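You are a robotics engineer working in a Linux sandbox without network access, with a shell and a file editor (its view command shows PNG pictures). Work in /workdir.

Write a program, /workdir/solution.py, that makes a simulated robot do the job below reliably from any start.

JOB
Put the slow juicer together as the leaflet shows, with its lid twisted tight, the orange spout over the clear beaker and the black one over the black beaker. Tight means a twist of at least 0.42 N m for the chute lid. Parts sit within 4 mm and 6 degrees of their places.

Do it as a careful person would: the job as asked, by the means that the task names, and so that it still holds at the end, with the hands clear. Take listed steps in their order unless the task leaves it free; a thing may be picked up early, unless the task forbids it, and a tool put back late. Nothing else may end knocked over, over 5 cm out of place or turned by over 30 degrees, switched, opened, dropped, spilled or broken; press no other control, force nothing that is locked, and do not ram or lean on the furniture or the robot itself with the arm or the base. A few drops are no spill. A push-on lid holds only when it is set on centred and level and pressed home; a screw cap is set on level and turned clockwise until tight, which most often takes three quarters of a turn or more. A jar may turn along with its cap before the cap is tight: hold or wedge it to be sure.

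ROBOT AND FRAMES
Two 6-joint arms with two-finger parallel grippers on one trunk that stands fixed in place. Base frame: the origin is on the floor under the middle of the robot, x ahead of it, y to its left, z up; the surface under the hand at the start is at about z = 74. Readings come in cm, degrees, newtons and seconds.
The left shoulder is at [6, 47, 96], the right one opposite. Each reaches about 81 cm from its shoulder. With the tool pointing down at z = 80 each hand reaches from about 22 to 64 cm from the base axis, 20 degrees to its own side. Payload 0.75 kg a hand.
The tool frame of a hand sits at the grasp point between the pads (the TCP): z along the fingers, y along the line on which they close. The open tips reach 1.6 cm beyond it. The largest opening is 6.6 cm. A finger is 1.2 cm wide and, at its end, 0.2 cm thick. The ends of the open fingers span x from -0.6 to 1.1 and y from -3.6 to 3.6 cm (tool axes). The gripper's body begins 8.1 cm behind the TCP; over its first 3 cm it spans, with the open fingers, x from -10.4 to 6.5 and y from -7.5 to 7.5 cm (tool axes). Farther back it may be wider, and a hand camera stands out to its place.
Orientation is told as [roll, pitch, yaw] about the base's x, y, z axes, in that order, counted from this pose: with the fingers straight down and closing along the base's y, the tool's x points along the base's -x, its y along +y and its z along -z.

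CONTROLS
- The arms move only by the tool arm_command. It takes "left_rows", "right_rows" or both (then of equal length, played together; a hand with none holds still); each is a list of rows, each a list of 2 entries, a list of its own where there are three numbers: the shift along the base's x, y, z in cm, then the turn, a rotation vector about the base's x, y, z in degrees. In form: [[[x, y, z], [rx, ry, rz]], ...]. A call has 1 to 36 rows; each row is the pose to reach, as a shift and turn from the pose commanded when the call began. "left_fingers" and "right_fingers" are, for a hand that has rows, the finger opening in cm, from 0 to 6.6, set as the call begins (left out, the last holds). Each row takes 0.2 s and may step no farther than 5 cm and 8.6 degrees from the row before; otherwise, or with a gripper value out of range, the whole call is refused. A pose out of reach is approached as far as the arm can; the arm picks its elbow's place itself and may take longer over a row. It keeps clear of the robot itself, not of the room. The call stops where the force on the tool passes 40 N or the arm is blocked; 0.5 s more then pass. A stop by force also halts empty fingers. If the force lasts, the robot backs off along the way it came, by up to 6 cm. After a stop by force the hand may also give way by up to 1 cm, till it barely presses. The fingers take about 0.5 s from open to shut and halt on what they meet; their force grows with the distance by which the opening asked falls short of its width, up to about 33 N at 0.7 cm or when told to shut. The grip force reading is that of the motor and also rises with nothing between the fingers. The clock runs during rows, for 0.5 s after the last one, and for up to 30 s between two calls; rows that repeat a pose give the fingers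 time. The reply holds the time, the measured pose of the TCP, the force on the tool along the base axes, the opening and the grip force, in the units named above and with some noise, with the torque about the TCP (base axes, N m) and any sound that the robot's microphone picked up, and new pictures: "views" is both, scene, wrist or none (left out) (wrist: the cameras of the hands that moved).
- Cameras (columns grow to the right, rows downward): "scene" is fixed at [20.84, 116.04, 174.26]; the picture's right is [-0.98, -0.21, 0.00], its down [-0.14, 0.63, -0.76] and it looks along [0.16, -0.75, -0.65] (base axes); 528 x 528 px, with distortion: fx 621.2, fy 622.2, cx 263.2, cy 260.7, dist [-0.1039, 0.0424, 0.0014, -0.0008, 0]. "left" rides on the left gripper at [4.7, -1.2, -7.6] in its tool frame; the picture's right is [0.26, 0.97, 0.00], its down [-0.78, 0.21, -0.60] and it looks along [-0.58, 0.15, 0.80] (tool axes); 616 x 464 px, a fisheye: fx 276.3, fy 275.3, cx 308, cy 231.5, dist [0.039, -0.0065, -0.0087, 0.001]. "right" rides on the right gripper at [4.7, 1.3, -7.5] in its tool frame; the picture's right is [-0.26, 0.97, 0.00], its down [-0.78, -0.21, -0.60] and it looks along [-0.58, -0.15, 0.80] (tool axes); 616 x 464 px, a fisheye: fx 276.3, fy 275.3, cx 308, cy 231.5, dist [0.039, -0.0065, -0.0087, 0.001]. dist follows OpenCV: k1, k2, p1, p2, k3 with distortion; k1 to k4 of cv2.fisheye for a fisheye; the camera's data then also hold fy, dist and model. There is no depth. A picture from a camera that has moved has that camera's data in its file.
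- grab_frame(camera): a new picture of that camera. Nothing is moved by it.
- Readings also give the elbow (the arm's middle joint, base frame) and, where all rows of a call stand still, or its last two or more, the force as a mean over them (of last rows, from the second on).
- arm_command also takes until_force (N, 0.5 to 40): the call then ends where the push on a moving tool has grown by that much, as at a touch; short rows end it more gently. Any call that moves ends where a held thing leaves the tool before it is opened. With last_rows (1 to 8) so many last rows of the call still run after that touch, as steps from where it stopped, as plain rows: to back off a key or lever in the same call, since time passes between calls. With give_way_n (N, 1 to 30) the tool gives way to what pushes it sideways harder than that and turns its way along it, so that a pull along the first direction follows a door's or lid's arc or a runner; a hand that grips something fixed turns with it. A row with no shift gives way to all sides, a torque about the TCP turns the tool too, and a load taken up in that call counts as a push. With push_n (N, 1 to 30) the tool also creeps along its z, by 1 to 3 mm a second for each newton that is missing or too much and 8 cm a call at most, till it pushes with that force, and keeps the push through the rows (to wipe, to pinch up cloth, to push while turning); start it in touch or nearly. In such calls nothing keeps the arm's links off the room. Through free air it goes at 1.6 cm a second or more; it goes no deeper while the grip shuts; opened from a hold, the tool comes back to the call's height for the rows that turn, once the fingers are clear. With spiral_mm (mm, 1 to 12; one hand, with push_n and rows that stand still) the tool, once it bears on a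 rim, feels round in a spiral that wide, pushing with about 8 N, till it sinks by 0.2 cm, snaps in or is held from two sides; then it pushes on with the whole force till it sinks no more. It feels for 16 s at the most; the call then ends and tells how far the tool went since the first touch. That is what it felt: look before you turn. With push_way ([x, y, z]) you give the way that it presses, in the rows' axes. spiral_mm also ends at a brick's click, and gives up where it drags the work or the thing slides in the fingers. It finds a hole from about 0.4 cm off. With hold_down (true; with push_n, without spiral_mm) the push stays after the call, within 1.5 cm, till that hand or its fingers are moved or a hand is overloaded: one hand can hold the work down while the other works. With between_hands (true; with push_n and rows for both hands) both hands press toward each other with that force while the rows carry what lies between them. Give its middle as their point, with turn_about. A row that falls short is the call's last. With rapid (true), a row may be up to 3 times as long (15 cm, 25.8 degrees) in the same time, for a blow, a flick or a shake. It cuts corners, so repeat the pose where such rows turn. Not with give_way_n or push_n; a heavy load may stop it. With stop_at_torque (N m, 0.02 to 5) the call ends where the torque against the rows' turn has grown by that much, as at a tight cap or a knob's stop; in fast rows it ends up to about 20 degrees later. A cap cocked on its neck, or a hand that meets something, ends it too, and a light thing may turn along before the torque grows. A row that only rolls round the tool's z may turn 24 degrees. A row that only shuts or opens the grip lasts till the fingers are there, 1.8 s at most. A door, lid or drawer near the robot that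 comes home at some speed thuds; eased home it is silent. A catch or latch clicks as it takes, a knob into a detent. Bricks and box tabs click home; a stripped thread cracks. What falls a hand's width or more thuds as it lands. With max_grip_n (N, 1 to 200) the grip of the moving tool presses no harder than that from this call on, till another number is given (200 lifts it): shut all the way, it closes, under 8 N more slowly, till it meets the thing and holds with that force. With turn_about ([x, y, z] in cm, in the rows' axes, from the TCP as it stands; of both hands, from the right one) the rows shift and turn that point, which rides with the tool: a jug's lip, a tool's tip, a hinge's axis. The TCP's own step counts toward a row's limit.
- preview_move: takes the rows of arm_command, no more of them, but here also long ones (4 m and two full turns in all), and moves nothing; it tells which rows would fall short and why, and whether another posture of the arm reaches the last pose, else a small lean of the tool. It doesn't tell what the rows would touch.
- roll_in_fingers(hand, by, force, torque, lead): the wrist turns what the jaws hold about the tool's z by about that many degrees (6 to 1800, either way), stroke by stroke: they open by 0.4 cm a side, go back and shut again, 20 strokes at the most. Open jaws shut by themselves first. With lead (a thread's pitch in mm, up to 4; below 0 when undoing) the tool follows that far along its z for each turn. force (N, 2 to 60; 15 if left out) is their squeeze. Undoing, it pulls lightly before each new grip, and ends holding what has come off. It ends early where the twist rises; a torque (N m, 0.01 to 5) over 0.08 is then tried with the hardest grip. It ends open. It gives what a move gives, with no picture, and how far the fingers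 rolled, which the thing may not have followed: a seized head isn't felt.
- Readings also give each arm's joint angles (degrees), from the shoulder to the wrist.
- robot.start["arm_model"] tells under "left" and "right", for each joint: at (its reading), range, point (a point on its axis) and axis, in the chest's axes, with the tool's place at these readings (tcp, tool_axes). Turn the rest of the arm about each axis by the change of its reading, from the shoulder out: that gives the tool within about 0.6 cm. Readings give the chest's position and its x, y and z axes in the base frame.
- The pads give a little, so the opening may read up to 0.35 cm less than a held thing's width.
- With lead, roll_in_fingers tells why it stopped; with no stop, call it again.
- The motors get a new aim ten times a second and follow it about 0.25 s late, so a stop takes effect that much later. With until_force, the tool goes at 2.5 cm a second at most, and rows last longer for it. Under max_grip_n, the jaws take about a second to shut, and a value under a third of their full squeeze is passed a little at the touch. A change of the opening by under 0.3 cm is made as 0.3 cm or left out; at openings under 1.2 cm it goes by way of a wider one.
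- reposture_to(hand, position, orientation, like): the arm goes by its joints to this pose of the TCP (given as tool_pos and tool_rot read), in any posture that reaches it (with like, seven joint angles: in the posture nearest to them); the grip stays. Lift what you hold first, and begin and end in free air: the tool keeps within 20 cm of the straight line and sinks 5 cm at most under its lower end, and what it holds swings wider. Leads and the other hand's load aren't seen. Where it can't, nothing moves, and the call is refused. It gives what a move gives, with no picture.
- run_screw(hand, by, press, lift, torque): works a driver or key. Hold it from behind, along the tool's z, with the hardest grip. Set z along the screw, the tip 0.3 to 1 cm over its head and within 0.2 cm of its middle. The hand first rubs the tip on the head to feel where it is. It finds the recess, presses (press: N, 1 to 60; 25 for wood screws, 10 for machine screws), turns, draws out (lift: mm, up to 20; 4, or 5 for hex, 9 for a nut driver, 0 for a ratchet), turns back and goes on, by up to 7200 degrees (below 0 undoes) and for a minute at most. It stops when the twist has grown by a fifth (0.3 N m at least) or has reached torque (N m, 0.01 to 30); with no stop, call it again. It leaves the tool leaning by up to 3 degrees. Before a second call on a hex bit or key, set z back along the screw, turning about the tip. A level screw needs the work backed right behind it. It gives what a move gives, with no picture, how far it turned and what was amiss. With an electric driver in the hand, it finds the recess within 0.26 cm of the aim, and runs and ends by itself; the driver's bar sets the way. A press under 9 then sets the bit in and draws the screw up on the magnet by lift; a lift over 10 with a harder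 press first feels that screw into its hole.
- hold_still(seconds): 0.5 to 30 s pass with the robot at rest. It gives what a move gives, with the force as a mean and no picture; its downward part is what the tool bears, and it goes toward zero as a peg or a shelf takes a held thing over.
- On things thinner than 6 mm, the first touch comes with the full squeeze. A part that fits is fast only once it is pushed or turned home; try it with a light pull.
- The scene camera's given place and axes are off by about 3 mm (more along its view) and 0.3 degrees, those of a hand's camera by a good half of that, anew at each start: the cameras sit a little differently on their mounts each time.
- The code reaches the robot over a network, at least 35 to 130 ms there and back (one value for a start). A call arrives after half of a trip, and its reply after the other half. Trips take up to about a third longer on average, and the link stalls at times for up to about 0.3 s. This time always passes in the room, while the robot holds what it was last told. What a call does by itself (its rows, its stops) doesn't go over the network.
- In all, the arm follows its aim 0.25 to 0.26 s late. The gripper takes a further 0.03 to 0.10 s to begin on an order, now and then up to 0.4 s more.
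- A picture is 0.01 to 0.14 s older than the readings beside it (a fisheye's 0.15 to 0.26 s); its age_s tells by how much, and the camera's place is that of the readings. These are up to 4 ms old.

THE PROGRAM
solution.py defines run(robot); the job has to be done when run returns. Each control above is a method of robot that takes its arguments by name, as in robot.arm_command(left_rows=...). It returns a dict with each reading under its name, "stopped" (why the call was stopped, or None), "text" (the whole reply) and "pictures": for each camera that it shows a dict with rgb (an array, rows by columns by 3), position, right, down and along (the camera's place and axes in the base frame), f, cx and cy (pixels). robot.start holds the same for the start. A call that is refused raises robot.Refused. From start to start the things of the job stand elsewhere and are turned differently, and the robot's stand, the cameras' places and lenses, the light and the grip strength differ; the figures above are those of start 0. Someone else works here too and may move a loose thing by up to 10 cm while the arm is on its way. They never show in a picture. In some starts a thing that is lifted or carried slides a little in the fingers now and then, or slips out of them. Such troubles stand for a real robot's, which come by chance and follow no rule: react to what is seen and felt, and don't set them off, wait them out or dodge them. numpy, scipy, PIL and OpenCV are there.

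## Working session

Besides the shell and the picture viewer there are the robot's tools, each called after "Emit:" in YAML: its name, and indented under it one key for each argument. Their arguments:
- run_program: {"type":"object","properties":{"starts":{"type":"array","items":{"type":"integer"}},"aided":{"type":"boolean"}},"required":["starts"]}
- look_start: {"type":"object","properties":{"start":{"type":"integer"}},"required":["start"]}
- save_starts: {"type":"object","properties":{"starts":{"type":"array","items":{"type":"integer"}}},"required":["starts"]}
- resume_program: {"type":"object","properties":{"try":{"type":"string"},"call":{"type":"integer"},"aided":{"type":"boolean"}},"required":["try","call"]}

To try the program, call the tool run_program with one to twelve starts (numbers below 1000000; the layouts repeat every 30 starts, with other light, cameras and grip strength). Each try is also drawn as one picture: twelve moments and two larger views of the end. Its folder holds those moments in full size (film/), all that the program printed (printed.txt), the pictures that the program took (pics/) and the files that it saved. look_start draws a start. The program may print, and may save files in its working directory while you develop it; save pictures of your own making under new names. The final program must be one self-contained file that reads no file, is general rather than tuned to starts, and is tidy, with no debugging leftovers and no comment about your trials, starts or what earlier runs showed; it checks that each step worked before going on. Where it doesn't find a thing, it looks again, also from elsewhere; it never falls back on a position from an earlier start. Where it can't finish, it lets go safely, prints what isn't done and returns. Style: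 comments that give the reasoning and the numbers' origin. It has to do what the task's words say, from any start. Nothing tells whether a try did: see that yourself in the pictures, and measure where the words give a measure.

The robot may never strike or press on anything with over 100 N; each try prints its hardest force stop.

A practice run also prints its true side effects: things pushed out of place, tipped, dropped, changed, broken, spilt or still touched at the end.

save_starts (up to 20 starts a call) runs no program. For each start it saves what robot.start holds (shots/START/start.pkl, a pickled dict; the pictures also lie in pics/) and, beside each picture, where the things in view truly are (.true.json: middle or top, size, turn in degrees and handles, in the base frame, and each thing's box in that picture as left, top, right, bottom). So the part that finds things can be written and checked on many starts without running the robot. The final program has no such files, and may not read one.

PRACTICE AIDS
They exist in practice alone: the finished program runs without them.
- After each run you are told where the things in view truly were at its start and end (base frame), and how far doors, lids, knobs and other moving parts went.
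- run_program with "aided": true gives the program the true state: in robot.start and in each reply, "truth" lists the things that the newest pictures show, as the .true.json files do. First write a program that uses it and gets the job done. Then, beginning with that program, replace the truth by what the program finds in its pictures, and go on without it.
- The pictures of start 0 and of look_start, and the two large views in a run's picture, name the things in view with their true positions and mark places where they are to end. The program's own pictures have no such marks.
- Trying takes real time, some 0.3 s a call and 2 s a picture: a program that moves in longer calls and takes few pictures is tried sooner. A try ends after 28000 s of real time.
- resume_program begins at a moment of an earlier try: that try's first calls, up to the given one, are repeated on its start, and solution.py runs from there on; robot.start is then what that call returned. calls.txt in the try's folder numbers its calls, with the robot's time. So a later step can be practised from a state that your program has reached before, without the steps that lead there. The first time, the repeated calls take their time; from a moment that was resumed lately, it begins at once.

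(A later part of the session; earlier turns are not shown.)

Emit:
run_program:
  starts: [41,42,43,44]
  aided: true

```text
start 41: the program ran to its end; ended at 285 s after 123 calls; force stops 0; side effects: none; picture: runs/012_start41/film.png
truly, at the start (base frame, cm): juice beaker middle [33.7, -23.9, 77.3], turned 98.0 degrees; pulp beaker middle [44.8, 66.0, 77.3], turned 65.0 degrees; shaft seal middle [59.4, 59.2, 74.5], turned -70.0 degrees; juicing chamber middle [47.6, 34.7, 77.7], turned 1.0 degrees; wiper cage middle [25.4, 18.5, 77.2], turned 179.0 degrees; strainer cone middle [47.7, -20.3, 77.4], turned -168.0 degrees; auger middle [28.3, -14.4, 77.8], turned 28.0 degrees; feed funnel middle [28.9, 34.7, 75.7], turned -1.0 degrees; food pusher middle [43.8, -6.8, 77.9], turned 63.0 degrees; chute lid middle [30.8, 50.8, 77.3], turned 81.0 degrees; slow juicer base middle [43.0, 13.0, 80.7], turned -90.0 degrees
truly, at the end (base frame, cm): juice beaker middle [33.7, -23.9, 77.3], turned 98.0 degrees; pulp beaker middle [44.8, 66.0, 77.3], turned 65.0 degrees; shaft seal middle [59.4, 59.2, 74.5], turned -70.0 degrees; juicing chamber middle [47.6, 34.7, 77.7], turned 1.0 degrees; wiper cage middle [25.4, 18.5, 77.2], turned 179.0 degrees; strainer cone middle [47.7, -20.3, 77.4], turned -168.0 degrees; auger middle [28.3, -14.4, 77.8], turned 28.0 degrees; feed funnel middle [28.9, 34.7, 75.7], turned -1.0 degrees; food pusher middle [43.8, -6.8, 77.9], turned 63.0 degrees; chute lid middle [30.8, 50.8, 77.3], turned 81.0 degrees; slow juicer base middle [43.0, 13.0, 80.7], turned -90.0 degrees; juicer leaflet middle [72.1, 32.6, 87.3], turned -92.0 degrees; long post middle [48.0, -80.5, 81.7], turned -90.0 degrees
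95 auge72/66 | rel [-15.24 -27.58   3.86] lean 0.1 err [-0.54 -0.18  0.01] truelean 0 yaw -7.6/28.0
  [50] t93 look r:push78/75 | rel [  0.52 -20.08   3.89] lean 0.1 err [-0.28 -0.28 -0.06] truelean 0
  [54] t104 look r:base84/83 push69/60 | rel [  0.49 -20.08   3.88] lean 0.1 err [-0.31 -0.28 -0.07] truelean 0
  [58] t116 look r:stra83/93 | rel [  4.20 -33.75   3.40] lean 0.1 err [-0.50 -0.45 -0.05] truelean 0
  [62] t128 look r:base97/90 juic83/85 | rel [ -9.99 -37.19   3.29] lean 0.1 err [-0.69 -0.29 -0.06] truelean 0
  [66] t140 look r:base83/84 | rel [0.00 0.00 6.75] lean 0.1 err [0.00 0.00 0.00] truelean 0 yaw -90.7/-90.0
  [70] t151 look r:base79/76 | rel [0.00 0.00 6.75] lean 0.0 err [0.00 0.00 0.00] truelean 0 yaw -90.7/-90.0
  [74] t161 look l:seal88/90 | rel [17.39 46.53  0.50] lean 0.0 err [ 0.99  0.33 -0.05] truelean 0
  [77] t165 look l:seal87/93 | rel [17.37 46.52  0.50] lean 0.0 err [ 0.97  0.32 -0.05] truelean 0
  [80] t170 look l:seal93/96 | rel [17.35 46.51  0.50] lean 0.0 err [ 0.95  0.31 -0.05] truelean 0
  [83] t175 look l:base91/88 cage72/78 | rel [-17.64   5.72   3.19] lean 0.1 err [-0.04  0.22 -0.06] truelean 0
  [86] t183 look l:cage74/69 | rel [-17.64   5.71   3.19] lean 0.2 err [-0.04  0.21 -0.06] truelean 0
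  [90] t194 look l:funn100/100 | rel [-13.94  22.08   1.66] lean 0.0 err [ 0.16  0.38 -0.09] truelean 0
  [94] t204 look l:funn77/84 | rel [-13.94  22.07   1.66] lean 0.0 err [ 0.16  0.37 -0.09] truelean 0
  [98] t217 look l:base85/85 cham84/85 | rel [ 5.02 21.87  3.74] lean 0.1 err [ 0.42  0.17 -0.01] truelean 0 yaw -3.8/1.0
  [101] t224 look l:base93/81 cham84/81 | rel [ 5.00 21.86  3.75] lean 0.1 err [ 0.40  0.16 -0.00] truelean 0 yaw -3.9/1.0
  [105] t235 look l:cham90/87 | rel [ 5.01 21.86  3.75] lean 0.2 err [ 0.41  0.16 -0.00] truelean 0 yaw -4.1/1.0
  [109] t247 look l:base95/96 lid87/89 | rel [-11.82  38.36   3.28] lean 0.1 err [ 0.38  0.56 -0.07] truelean 0 | cham [47.6, 34.7, 77.7] y1.0 t0 est y-4.1 lid [30.8, 50.8, 77.3] y81.0
  [113] t258 look l:lid90/83 | rel [-11.82  38.35   3.28] lean 0.1 err [ 0.38  0.55 -0.07] truelean 0 | cham [47.6, 34.7, 77.7] y1.0 t0 est y-4.1 lid [30.8, 50.8, 77.3] y81.0
  [116] t266 look l:pulp95/96 | rel [ 2.44 53.55  3.29] lean 0.0 err [ 0.64  0.55 -0.06] truelean 0
  [119] t273 look l:base84/90 | rel [0.00 0.00 6.75] lean 0.0 err [0.00 0.00 0.00] truelean 0 yaw -90.6/-90.0
  [123] t284 look l:base86/88 | rel [0.00 0.00 6.75] lean 0.0 err [0.00 0.00 0.00] truelean 0 yaw -90.6/-90.0

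start 42: the program ran to its end; ended at 258 s after 119 calls; force stops 0; side effects: none; picture: runs/012_start42/film.png
truly, at the start (base frame, cm): juice beaker middle [48.8, -26.2, 77.3], turned -83.0 degrees; pulp beaker middle [59.2, 30.3, 77.3], turned 102.0 degrees; shaft seal middle [39.0, 30.2, 74.5], turned 175.0 degrees; juicing chamber middle [49.5, 16.5, 77.7], turned 162.0 degrees; wiper cage middle [63.8, -16.1, 77.2], turned -61.0 degrees; strainer cone middle [53.7, -41.2, 77.4], turned 58.0 degrees; auger middle [29.2, -38.4, 77.8], turned -137.0 degrees; feed funnel middle [30.8, -11.2, 75.7], turned -174.0 degrees; food pusher middle [28.8, -27.6, 77.9], turned 172.0 degrees; chute lid middle [34.1, 41.2, 77.3], turned 24.0 degrees; slow juicer base middle [48.0, -7.0, 80.7], turned -90.0 degrees
truly, at the end (base frame, cm): juice beaker middle [48.8, -26.2, 77.3], turned -83.0 degrees; pulp beaker middle [59.2, 30.3, 77.3], turned 102.0 degrees; shaft seal middle [39.0, 30.2, 74.5], turned 175.0 degrees; juicing chamber middle [49.5, 16.5, 77.7], turned 162.0 degrees; wiper cage middle [63.8, -16.1, 77.2], turned -61.0 degrees; strainer cone middle [53.7, -41.2, 77.4], turned 58.0 degrees; auger middle [29.2, -38.4, 77.8], turned -137.0 degrees; feed funnel middle [30.8, -11.2, 75.7], turned -174.0 degrees; food pusher middle [28.8, -27.6, 77.9], turned 172.0 degrees; chute lid middle [34.1, 41.2, 77.3], turned 24.0 degrees; slow juicer base middle [48.0, -7.0, 80.7], turned -90.0 degrees; juicer leaflet middle [80.0, 15.1, 87.3], turned -92.0 degrees
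ok r:base94/90 | rel [-19.20 -31.51   3.85] lean 0.0 err [-0.40 -0.11 -0.00] truelean 0 yaw -11.1/-137.0
  [50] t89 look r:push78/78 | rel [-19.57 -20.66   3.85] lean 0.0 err [-0.37 -0.06 -0.10] truelean 0
  [53] t98 look r:base92/91 push90/89 | rel [-19.59 -20.69   3.86] lean 0.0 err [-0.39 -0.09 -0.09] truelean 0
  [56] t103 look r:cage81/84 | rel [15.79 -9.35  3.20] lean 0.1 err [-0.01 -0.25 -0.05] truelean 0
  [59] t109 look r:base87/88 cage70/74 | rel [15.87 -9.34  3.19] lean 0.1 err [ 0.07 -0.24 -0.06] truelean 0
  [63] t120 look r:stra85/89 | rel [  5.40 -34.39   3.38] lean 0.1 err [-0.30 -0.19 -0.07] truelean 0
  [66] t124 look r:base88/90 funn87/91 | rel [-17.47  -4.09   1.66] lean 0.1 err [-0.27  0.11 -0.09] truelean 0
  [70] t135 look r:funn85/88 | rel [-17.48  -4.09   1.66] lean 0.1 err [-0.28  0.11 -0.09] truelean 0
  [74] t145 look r:juic99/99 | rel [  0.61 -19.36   3.27] lean 0.1 err [-0.19 -0.16 -0.08] truelean 0
  [77] t149 look r:base86/81 | rel [0.00 0.00 6.75] lean 0.1 err [0.00 0.00 0.00] truelean 0 yaw -90.1/-90.0
  [80] t157 look r:base84/87 | rel [0.00 0.00 6.75] lean 0.1 err [0.00 0.00 0.00] truelean 0 yaw -90.2/-90.0
  [84] t167 look l:seal85/88 | rel [-8.80 37.59  0.48] lean 0.0 err [ 0.20  0.39 -0.07] truelean 0
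  [88] t179 look l:seal85/85 | rel [-8.78 37.57  0.47] lean 0.0 err [ 0.22  0.37 -0.08] truelean 0
  [92] t191 look l:seal87/90 | rel [-8.79 37.58  0.47] lean 0.0 err [ 0.21  0.38 -0.08] truelean 0
  [95] t196 look l:base97/99 cham92/90 | rel [ 1.67 23.75  3.74] lean 0.1 err [ 0.17  0.25 -0.01] truelean 0 yaw 161.9/162.0
  [98] t202 look l:base89/76 cham90/85 | rel [ 1.67 23.74  3.73] lean 0.1 err [ 0.17  0.24 -0.02] truelean 0 yaw 161.9/162.0
  [102] t213 look l:cham83/78 | rel [ 1.66 23.74  3.74] lean 0.1 err [ 0.16  0.24 -0.01] truelean 0 yaw 161.7/162.0
  [105] t222 look l:lid87/89 | rel [-13.80  48.84   3.29] lean 0.0 err [ 0.10  0.64 -0.06] truelean 0 | cham [49.5, 16.5, 77.7] y162.0 t0 est y161.6 lid [34.1, 41.2, 77.3] y24.0
  [109] t233 look l:lid85/85 | rel [-13.80  48.84   3.29] lean 0.0 err [ 0.10  0.64 -0.06] truelean 0 | cham [49.5, 16.5, 77.7] y162.0 t0 est y161.6 lid [34.1, 41.2, 77.3] y24.0
  [112] t242 look l:pulp96/98 | rel [11.60 37.73  3.28] lean 0.1 err [ 0.40  0.43 -0.07] truelean 0
  [115] t246 look l:base84/90 | rel [0.00 0.00 6.75] lean 0.1 err [0.00 0.00 0.00] truelean 0 yaw -90.2/-90.0
  [119] t258 look l:base92/90 | rel [0.00 0.00 6.75] lean 0.1 err [0.00 0.00 0.00] truelean 0 yaw -90.2/-90.0

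start 43: the program ran to its end; ended at 271 s after 117 calls; force stops 0; side effects: none; picture: runs/012_start43/film.png
truly, at the start (base frame, cm): juice beaker middle [47.5, -19.7, 77.3], turned 148.0 degrees; pulp beaker middle [53.0, 48.3, 77.3], turned -1.0 degrees; shaft seal middle [37.8, 33.8, 74.5], turned -78.0 degrees; juicing chamber middle [48.1, 30.5, 77.7], turned -103.0 degrees; wiper cage middle [67.2, -25.4, 77.2], turned -23.0 degrees; strainer cone middle [34.0, -26.5, 77.4], turned 82.0 degrees; auger middle [31.9, -13.8, 77.8], turned -148.0 degrees; feed funnel middle [32.8, 19.5, 75.7], turned -44.0 degrees; food pusher middle [35.7, -5.0, 77.9], turned -111.0 degrees; chute lid middle [32.6, 49.4, 77.3], turned -96.0 degrees; slow juicer base middle [48.0, 3.0, 80.7], turned -90.0 degrees
truly, at the end (base frame, cm): juice beaker middle [40.5, -15.7, 77.3], turned 148.0 degrees; pulp beaker middle [53.0, 48.3, 77.3], turned -1.0 degrees; shaft seal middle [37.8, 33.8, 74.5], turned -78.0 degrees; juicing chamber middle [48.1, 30.5, 77.7], turned -103.0 degrees; wiper cage middle [67.2, -25.4, 77.2], turned -23.0 degrees; strainer cone middle [34.0, -26.5, 77.4], turned 82.0 degrees; auger middle [31.9, -13.8, 77.8], turned -148.0 degrees; feed funnel middle [32.8, 19.5, 75.7], turned -44.0 degrees; food pusher middle [35.7, -5.0, 77.9], turned -111.0 degrees; chute lid middle [32.6, 49.4, 77.3], turned -96.0 degrees; slow juicer base middle [48.0, 3.0, 80.7], turned -90.0 degrees
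01] truelean 0 yaw -3.1/-148.0
  [46] t85 look r:base83/83 | rel [-16.37 -17.05   3.85] lean 0.1 err [-0.27 -0.25  0.00] truelean 0 yaw -3.2/-148.0
  [50] t96 look r:base94/94 push80/72 | rel [-12.49  -8.11   3.84] lean 0.1 err [-0.19 -0.11 -0.11] truelean 0
  [54] t106 look r:base86/89 push88/85 | rel [-12.48  -8.10   3.84] lean 0.1 err [-0.18 -0.10 -0.11] truelean 0
  [57] t116 look r:cage75/73 | rel [ 19.25 -28.72   3.17] lean 0.1 err [ 0.05 -0.32 -0.08] truelean 0
  [61] t126 look r:cage77/77 | rel [ 19.21 -28.72   3.18] lean 0.1 err [ 0.01 -0.32 -0.07] truelean 0
missing strainer
  [64] t130 look r:base74/72 juic88/80 | rel [ -7.68 -18.74   3.28] lean 0.0 err [-0.18 -0.04 -0.07] truelean 0
  [67] t136 look r: | rel [-14.31 -30.17   3.31] lean 0.1 err [-19.31 -75.47  -0.04] truelean 0
  [70] t142 look r:base84/83 | rel [0.00 0.00 6.75] lean 0.2 err [0.00 0.00 0.00] truelean 0 yaw -90.3/-90.0
  [73] t149 look r:base80/84 | rel [0.00 0.00 6.75] lean 0.2 err [0.00 0.00 0.00] truelean 0 yaw -90.3/-90.0
  [77] t160 look l:seal94/94 | rel [-10.34  31.25   0.47] lean 0.0 err [-0.14  0.45 -0.08] truelean 0
  [80] t166 look l:base93/84 seal88/90 | rel [-10.32  31.28   0.46] lean 0.0 err [-0.12  0.48 -0.09] truelean 0
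  [83] t175 look l:seal99/97 | rel [-10.32  31.28   0.45] lean 0.0 err [-0.12  0.48 -0.10] truelean 0
missing strainer
  [87] t186 look l:funn77/84 | rel [-15.34  16.81   1.65] lean 0.0 err [-0.14  0.31 -0.10] truelean 0
  [91] t198 look l:funn86/86 | rel [-15.33  16.82   1.65] lean 0.0 err [-0.13  0.32 -0.10] truelean 0
  [95] t210 look l:base94/78 cham93/93 | rel [ 0.12 27.94  3.76] lean 0.2 err [0.02 0.44 0.01] truelean 0 yaw -101.0/-103.0
  [99] t222 look l:base86/78 cham84/83 | rel [ 0.11 27.93  3.75] lean 0.2 err [0.01 0.43 0.00] truelean 0 yaw -101.1/-103.0
  [102] t227 look l:cham94/92 | rel [ 0.11 27.93  3.75] lean 0.2 err [0.01 0.43 0.00] truelean 0 yaw -101.1/-103.0
  [106] t239 look l:lid85/89 | rel [-15.44  47.08   3.28] lean 0.0 err [-0.04  0.68 -0.07] truelean 0 | cham [48.1, 30.5, 77.7] y-103.0 t0 est y-101.2 lid [32.6, 49.4, 77.3] y-96.0
  [110] t250 look l:lid97/97 | rel [-15.43  47.08   3.28] lean 0.1 err [-0.03  0.68 -0.07] truelean 0 | cham [48.1, 30.5, 77.7] y-103.0 t0 est y-101.2 lid [32.6, 49.4, 77.3] y-96.0
  [114] t262 look l:base82/83 | rel [0.00 0.00 6.75] lean 0.2 err [0.00 0.00 0.00] truelean 0 yaw -90.3/-90.0
  [117] t271 look l:base92/94 | rel [0.00 0.00 6.75] lean 0.2 err [0.00 0.00 0.00] truelean 0 yaw -90.4/-90.0

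start 44: the program ran to its end; ended at 258 s after 118 calls; force stops 0; side effects: none; picture: runs/012_start44/film.png
truly, at the start (base frame, cm): juice beaker middle [40.5, -41.2, 77.3], turned 170.0 degrees; pulp beaker middle [30.6, 12.9, 77.3], turned -53.0 degrees; shaft seal middle [34.0, 32.8, 74.5], turned -24.0 degrees; juicing chamber middle [49.0, 21.8, 77.7], turned 166.0 degrees; wiper cage middle [38.6, -23.9, 77.2], turned -123.0 degrees; strainer cone middle [59.9, -35.5, 77.4], turned 46.0 degrees; auger middle [63.2, -21.1, 77.8], turned -46.0 degrees; feed funnel middle [32.7, 0.3, 75.7], turned 88.0 degrees; food pusher middle [43.4, -49.3, 77.9], turned 103.0 degrees; chute lid middle [48.1, 42.5, 77.3], turned 130.0 degrees; slow juicer base middle [48.0, -2.0, 80.7], turned -90.0 degrees
truly, at the end (base frame, cm): juice beaker middle [40.5, -41.2, 77.3], turned 170.0 degrees; pulp beaker middle [30.6, 12.9, 77.3], turned -53.0 degrees; shaft seal middle [34.0, 32.8, 74.5], turned -24.0 degrees; juicing chamber middle [49.0, 21.8, 77.7], turned 166.0 degrees; wiper cage middle [38.6, -23.9, 77.2], turned -123.0 degrees; strainer cone middle [59.9, -35.5, 77.4], turned 46.0 degrees; auger middle [63.2, -21.1, 77.8], turned -46.0 degrees; feed funnel middle [32.7, 0.3, 75.7], turned 88.0 degrees; food pusher middle [43.4, -49.3, 77.9], turned 103.0 degrees; chute lid middle [48.1, 42.5, 77.3], turned 130.0 degrees; slow juicer base middle [48.0, -2.0, 80.7], turned -90.0 degrees; juicer leaflet middle [74.6, 29.7, 87.3], turned -101.0 degrees
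19 -0.27  0.00] truelean 0 yaw -1.1/-46.0
  [49] t78 look r:push75/69 | rel [ -4.45 -47.83   3.88] lean 0.0 err [ 0.15 -0.53 -0.07] truelean 0
  [52] t87 look r:base98/87 push85/89 | rel [ -4.43 -47.86   3.87] lean 0.0 err [ 0.17 -0.56 -0.08] truelean 0
  [55] t92 look r:base79/80 cage69/74 | rel [ -9.38 -22.18   3.20] lean 0.1 err [ 0.02 -0.28 -0.05] truelean 0
  [59] t103 look r:base90/86 cage74/74 | rel [ -9.36 -22.18   3.21] lean 0.1 err [ 0.04 -0.28 -0.04] truelean 0
  [62] t108 look r:base93/91 stra84/88 | rel [ 12.14 -33.88   3.38] lean 0.0 err [ 0.24 -0.38 -0.07] truelean 0
  [65] t117 look r:base86/86 funn97/96 | rel [-15.54   2.16   1.66] lean 0.1 err [-0.24 -0.14 -0.09] truelean 0
  [68] t127 look r:base91/92 funn72/77 | rel [-15.54   2.16   1.65] lean 0.1 err [-0.24 -0.14 -0.10] truelean 0
  [72] t137 look r:juic92/89 | rel [ -7.41 -39.70   3.31] lean 0.0 err [ 0.09 -0.50 -0.04] truelean 0
  [75] t142 look r:base78/80 | rel [0.00 0.00 6.75] lean 0.1 err [0.00 0.00 0.00] truelean 0 yaw -89.8/-90.0
  [78] t151 look r:base83/82 | rel [0.00 0.00 6.75] lean 0.1 err [0.00 0.00 0.00] truelean 0 yaw -89.8/-90.0
  [82] t162 look l:base94/90 seal88/82 | rel [-14.45  34.93   0.47] lean 0.0 err [-0.45  0.13 -0.08] truelean 0
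  [86] t174 look l:seal84/94 | rel [-14.42  34.95   0.46] lean 0.0 err [-0.42  0.15 -0.09] truelean 0
  [89] t178 look l:seal90/94 | rel [-14.41  34.96   0.46] lean 0.0 err [-0.41  0.16 -0.09] truelean 0
  [93] t189 look l:base94/89 cham83/86 | rel [ 0.85 24.12  3.72] lean 0.1 err [-0.15  0.32 -0.03] truelean 0 yaw 168.0/166.0
  [96] t196 look l:base96/83 cham93/91 | rel [ 0.84 24.08  3.73] lean 0.1 err [-0.16  0.28 -0.02] truelean 0 yaw 167.9/166.0
  [100] t209 look l:cham85/83 | rel [ 0.83 24.09  3.73] lean 0.2 err [-0.17  0.29 -0.02] truelean 0 yaw 167.7/166.0
  [104] t222 look l:base99/74 lid93/87 | rel [-0.35 44.96  3.27] lean 0.1 err [-0.45  0.46 -0.08] truelean 0 | cham [49.0, 21.8, 77.7] y166.0 t0 est y167.8 lid [48.1, 42.5, 77.3] y130.0
  [108] t235 look l:lid93/95 | rel [-0.37 44.96  3.27] lean 0.1 err [-0.47  0.46 -0.08] truelean 0 | cham [49.0, 21.8, 77.7] y166.0 t0 est y167.8 lid [48.1, 42.5, 77.3] y130.0
  [112] t246 look l:pulp95/97 | rel [-17.66  14.95   3.26] lean 0.0 err [-0.26  0.05 -0.09] truelean 0
  [115] t252 look l:base83/88 | rel [0.00 0.00 6.75] lean 0.1 err [0.00 0.00 0.00] truelean 0 yaw -89.6/-90.0
  [118] t258 look l:base82/87 | rel [0.00 0.00 6.75] lean 0.1 err [0.00 0.00 0.00] truelean 0 yaw -89.6/-90.0
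```

```bash
cd /workdir && ls && ls src runs && cat build.sh && wc -l src/*.py && cat src/a_geom.py src/b_arm.py
```

```text
aug.py
build.sh
bundle.py
cam.py
data.py
dev.py
dims.py
fing.py
fit0.py
fr2.py
fr3.py
fric.py
kin.py
lib.py
mont.py
old
pics
refit.py
replay.py
runs
shots
solution.py
src
start0
t1.py
t2.py
t3.py
t4.py
t5.py
t6.py
t7.py
t8.py
truth.py
v
runs:
003_start15
004_start15
005_start15
006_start0
007_start0
008_start0
009_start30
009_start31
009_start32
009_start33
009_start34
009_start35
009_start36
009_start37
009_start38
009_start39
010_start30
011_start30
012_start41
012_start42
012_start43
012_start44

src:
a_geom.py
b_arm.py
c_shapes.py
d_view.py
dbg.py
e1.py
e2.py
e3.py
e4.py
e5.py
e6.py
e_world.py
explib.py
f_plan.py
g_hand.py
h_job.py
#!/bin/bash
# build.sh [extra files]  -> solution.py ; lib.py = without extras
cd /workdir; cat src/[a-z]_*.py > lib.py; cat lib.py "$@" > solution.py
   96 src/a_geom.py
  172 src/b_arm.py
  223 src/c_shapes.py
  209 src/d_view.py
   87 src/dbg.py
   39 src/e1.py
   43 src/e2.py
   16 src/e3.py
    4 src/e4.py
    6 src/e5.py
   24 src/e6.py
  260 src/e_world.py
   68 src/explib.py
  279 src/f_plan.py
  100 src/g_hand.py
  252 src/h_job.py
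 1878 total
"""Puts the slow juicer together as its leaflet shows.

Units are cm, degrees and newtons; poses are 4 x 4 matrices in the base frame.
"""
import itertools

import cv2
import numpy as np
from scipy.ndimage import maximum_filter
from scipy.spatial.transform import Rotation


# ---------------------------------------------------------------- geometry

UP = np.array([0.0, 0.0, 1.0])
TOOL_DOWN = np.diag([-1.0, 1.0, -1.0])  # the tool's axes at roll = pitch = yaw = 0


def turn(vector):
    """Matrix of a rotation vector."""
    return cv2.Rodrigues(np.radians(np.asarray(vector, float)))[0]


def turn_of(matrix):
    """Rotation vector of a matrix."""
    return Rotation.from_matrix(matrix[:3, :3]).as_rotvec(degrees=True)


def about_y(angle):
    c, s = np.cos(np.radians(angle)), np.sin(np.radians(angle))
    return np.array([[c, 0, s], [0, 1, 0], [-s, 0, c]])


def about_z(angle):
    c, s = np.cos(np.radians(angle)), np.sin(np.radians(angle))
    return np.array([[c, -s, 0], [s, c, 0], [0, 0, 1]])


def pose(position=(0, 0, 0), axes=None):
    result = np.eye(4)
    result[:3, 3] = position
    if axes is not None:
        result[:3, :3] = axes
    return result


def inverse(t):
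    return pose(-t[:3, :3].T @ t[:3, 3], t[:3, :3].T)


def nudge(step):
    """Pose of a small step: three shifts, then a rotation vector."""
    return pose(step[:3], turn(step[3:]))


def step_of(t):
    return np.r_[t[:3, 3], turn_of(t)]


def shifted(t, shift):
    return pose(t[:3, 3] + shift, t[:3, :3])


def apply(t, points):
    return np.asarray(points, float) @ t[:3, :3].T + t[:3, 3]


def unit(v):
    return v / (np.linalg.norm(v, axis=-1, keepdims=True) + 1e-12)


def heading(v):
    return np.degrees(np.arctan2(v[1], v[0]))


def toward(angle):
    return about_z(angle)[:, 0]


def wrap(angle):
    return (angle + 180) % 360 - 180


def lean(t):
    """Angle between a pose's z axis and the vertical."""
    return np.degrees(np.arccos(np.clip(t[2, 2], -1, 1)))


def tool_axes(azimuth, tilt):
    """Fingers tilted from straight down towards an azimuth, closing along a level line."""
    return about_z(azimuth) @ about_y(-tilt) @ TOOL_DOWN


class Trouble(Exception):
    """A step did not work; the message says which."""


# ---------------------------------------------------------------- the arms

# Links as robot.start["arm_model"] gives them with all joints at zero.
UPPER_ARM = np.array([5.95, 0.0, 30.0])
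FOREARM = 30.0
HAND = 20.0
JOINTS = [0, 1, 3, 4, 5, 6]  # the third of the seven readings is a fixed joint
# A joint stands still until its command leads it by this much (half the play that shows
# in the readings when it reverses).
STICKING = np.array([0.22, 0.65, 0.40, 0.18, 0.10, 0.20])
STIFFNESS = np.array([1.4, 3.5, 3.5, 1.2, 1.4, 0.5])  # N m a degree, from the force readings
MATTERS = np.array([0.07, 0.07, 0.25, 0.7, 0.7, 1.2])  # errors of a pose that weigh alike
OPEN = 6.6


class Arm:
    """One arm in terms of its readings: kinematics, and rows that allow for friction."""

    def __init__(self, robot, side):
        self.robot, self.side = robot, side
        self.sign = -1 if side == "left" else 1  # the arms' roll joints are mirrored
        model = robot.start["arm_model"][side]
        self.shoulder = np.add(model["point"][1], robot.start["chest position"])
        self.limits = np.array(model["range"])[JOINTS]
        # By how much the command leads the joints: to cross their play, and to press.
        self.lag, self.strain = np.zeros(6), np.zeros(6)
        self.read(robot.start)
        picture = robot.start["pictures"][side]
        self.mount = inverse(self.forward(self.q)) @ camera_pose(picture)

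    def read(self, reply):
        """Takes the joints from the tool's pose, which is read more finely than they are."""
        axes = Rotation.from_euler("xyz", reply[self.side + "_tool_rot"], degrees=True)
        tool = pose(reply[self.side + "_tool_pos"], axes.as_matrix() @ TOOL_DOWN)
        coarse = np.array(reply[self.side + "_joint angles"])[JOINTS]
        fine = self.backward(tool)
        self.q = fine if fine is not None and np.abs(fine - coarse).max() < 2 else coarse
        self.width = reply[self.side + "_width"]
        self.squeeze = reply[self.side + "_finger_force"]
        self.force = np.array(reply[self.side + "_wrist_force"])
        self.torque = np.array(reply[self.side + "_torque"])

    def links(self, q):
        """Elbow, wrist and the tool's axes."""
        swing = about_z(self.sign * q[0])
        elbow = self.shoulder + swing @ about_y(q[1]) @ UPPER_ARM
        fore = swing @ about_y(q[1] + q[2])
        axes = fore @ about_z(self.sign * q[3]) @ about_y(q[4]) @ about_z(self.sign * q[5])
        return elbow, elbow + FOREARM * fore[:, 2], axes

    def forward(self, q):
        _, wrist, axes = self.links(q)
        return pose(wrist + HAND * axes[:, 2], axes)

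    def backward(self, tool):
        """Joints for a pose, elbow up and wrist bent down as at the start; None if too far."""
        wrist = tool[:3, 3] - HAND * tool[:3, 2] - self.shoulder
        upper, reach = np.linalg.norm(UPPER_ARM), np.linalg.norm(wrist)
        if not 5 < reach < upper + FOREARM:
            return None
        crank = np.degrees(np.arctan2(UPPER_ARM[0], UPPER_ARM[2]))
        bend = np.degrees(np.arccos((reach**2 - upper**2 - FOREARM**2) / (2 * upper * FOREARM)))
        rise = np.degrees(np.arccos((reach**2 + upper**2 - FOREARM**2) / (2 * upper * reach)))
        pitch = np.degrees(np.arctan2(np.hypot(wrist[0], wrist[1]), wrist[2])) - rise - crank
        m = (about_z(heading(wrist)) @ about_y(pitch + bend + crank)).T @ tool[:3, :3]
        return np.array([self.sign * heading(wrist), pitch, bend + crank,
                         self.sign * heading(m[:2, 2]), lean(m),
                         self.sign * heading([-m[2, 0], m[2, 1]])])

    def room(self, q):
        """Degrees left to the nearest limit. The arm is stretched at an elbow of 11, and
        the wrist's two rolls fall into one line at a bend of 0: both count as limits."""
        if q is None:
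            return -90.0
        return min((q - self.limits[:, 0]).min() - 3, (self.limits[:, 1] - q).min() - 3,
                   q[2] - 30, 160 - q[2], q[4] - 10, 125 - abs(q[3]))

    @staticmethod
    def levers(q):
        """Level lever arms (m) with which the arm's weight loads its three pitch joints."""
        a = np.radians(q)
        upper = 0.0595 * np.cos(a[1]) + 0.3 * np.sin(a[1])
        fore = 0.3 * np.sin(a[1] + a[2])
        hand = 0.2 * (np.sin(a[1] + a[2]) * np.cos(a[4])
                      + np.cos(a[1] + a[2]) * np.sin(a[4]) * np.cos(a[3]))
        return np.array([0, upper + 0.6 * fore + 0.25 * hand, fore + 0.4 * hand, 0, hand, 0])

    def command(self, q, lag):
        """The command that holds the joints at q: they sag by some degrees per m of lever."""
        return q + lag - self.levers(q) * [0, 3.3, 1.5, 0, 1.5, 0]

    def paced(self, postures):
        """Rows through postures: well within a row's limits, and gentle at both ends."""
        fine = np.vstack([np.linspace(a, b, 12, endpoint=False)
                          for a, b in zip(postures, postures[1:])] + [postures[-1]])
        tools = [self.forward(q) for q in fine]
        steps = np.array([step_of(inverse(a) @ b) for a, b in zip(tools, tools[1:])])
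        rows = np.r_[0, np.cumsum(np.max([np.linalg.norm(steps[:, :3], axis=1) / 3.6,
                                          np.linalg.norm(steps[:, 3:], axis=1) / 6.5,
                                          np.abs(np.diff(fine, axis=0)).max(1) / 8], axis=0))]
        pace = np.r_[0.4, np.ones(int(rows[-1])), 0.6, 0.25]
        marks = np.cumsum(pace) / pace.sum() * rows[-1]
        return list(np.array([np.interp(marks, rows, joint) for joint in fine.T]).T)

    def short_step(self, goal, point):
        """Joints that bring a point of the tool to where it is at the goal's joints. A joint
        that has to cross its play lands badly, so others stand in for it where they can."""
        def at(q):
            tool = self.forward(q)
            return np.r_[apply(tool, point), turn_of(tool[:3, :3] @ end[:3, :3].T)] / MATTERS

        end = self.forward(goal)
        want = at(goal) - at(self.q)
        rates = np.transpose([at(goal + small) - at(goal) for small in 0.1 * np.eye(6)]) / 0.1
        best = (np.inf, goal)
        for used in itertools.product((0, 1), repeat=6):
            moves = rates * used
            step = np.linalg.solve(moves.T @ moves + 0.05 * np.eye(6), moves.T @ want)
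            doubt = (0.25 * abs(np.sign(step) * STICKING - self.lag)
                     + 0.15 * np.minimum(abs(step), 0.6))
            error = ((moves @ step - want) ** 2).sum() + ((moves * doubt) ** 2).sum()
            best = min(best, (error, self.q + step), key=lambda pair: pair[0])
        return best[1]

    def give(self, q, press):
        """The lead of the commands with which the tool presses straight down with a force."""
        sink = [self.forward(q)[2, 3] - self.forward(q + small)[2, 3] for small in 0.1 * np.eye(6)]
        return press * np.degrees(sink) / 10 / STIFFNESS

    def rows(self, path, lead, press):
        """Rows along a path of joints, and the leads at its end. Each joint's command leads it
        across its play; the strain changes by at most 1.5 degrees a row."""
        begin = self.forward(self.command(self.q, self.lag + self.strain))
        lag, strain, before, rows = self.lag, self.strain, self.q, []
        for q in itertools.chain(path, itertools.repeat(path[-1])):
            change = self.give(q, press) - strain if press else -strain
            if len(rows) >= min(len(path), 36) and (abs(change).max() < 0.01 or len(rows) == 36):
                return rows, lag, strain
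            strain = strain + change / max(abs(change).max() / 1.5, 1)
            aim = np.sign(q - before) * STICKING
            lag = lag + (aim - lag) * lead * np.minimum(np.abs(q - before) / 0.03, 1)
            end = self.forward(self.command(q, lag + strain))
            rows.append([(end[:3, 3] - begin[:3, 3]).tolist(),
                         turn_of(end[:3, :3] @ begin[:3, :3].T).tolist()])
            before = q

    def follow(self, path, fingers=None, lead=1.0, press=0, touching=False, **options):
        """Plays a path of joints, a row each, and gives the last reply."""
        for first in range(0, len(path), 36):
            part = path[first:first + 36]
            rows, lag, self.strain = self.rows(part, lead, press)
            call = {self.side + "_rows": rows}
            if fingers is not None:
                call[self.side + "_fingers"] = float(fingers)
            reply = self.robot.arm_command(**call, **options)
            self.read(reply)
            # A joint that stayed behind has taken up that much more of its play.
            leading = lag + part[-1] - self.q
            self.lag = np.clip(leading, -STICKING, STICKING)
            moved = np.abs(part[-1] - self.q) < 0.5 * np.abs(part[-1] - part[0])
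            self.lag[moved] = lag[moved]
            # Up to 4 mm beyond that is the model's error, which the next step takes up. More
            # is a touch: the next step must not add to it, or the push would grow and grow.
            beyond = self.forward(self.q + leading - self.lag) - self.forward(self.q)
            if press or (touching and np.linalg.norm(beyond[:3, 3]) > 0.4):
                self.strain = self.strain + leading - self.lag
            if reply["stopped"] or any("out of reach" in key for key in reply):
                self.lag, self.strain = np.zeros(6), np.zeros(6)  # the robot resets its command
            if reply["stopped"]:
                break
        return reply
```

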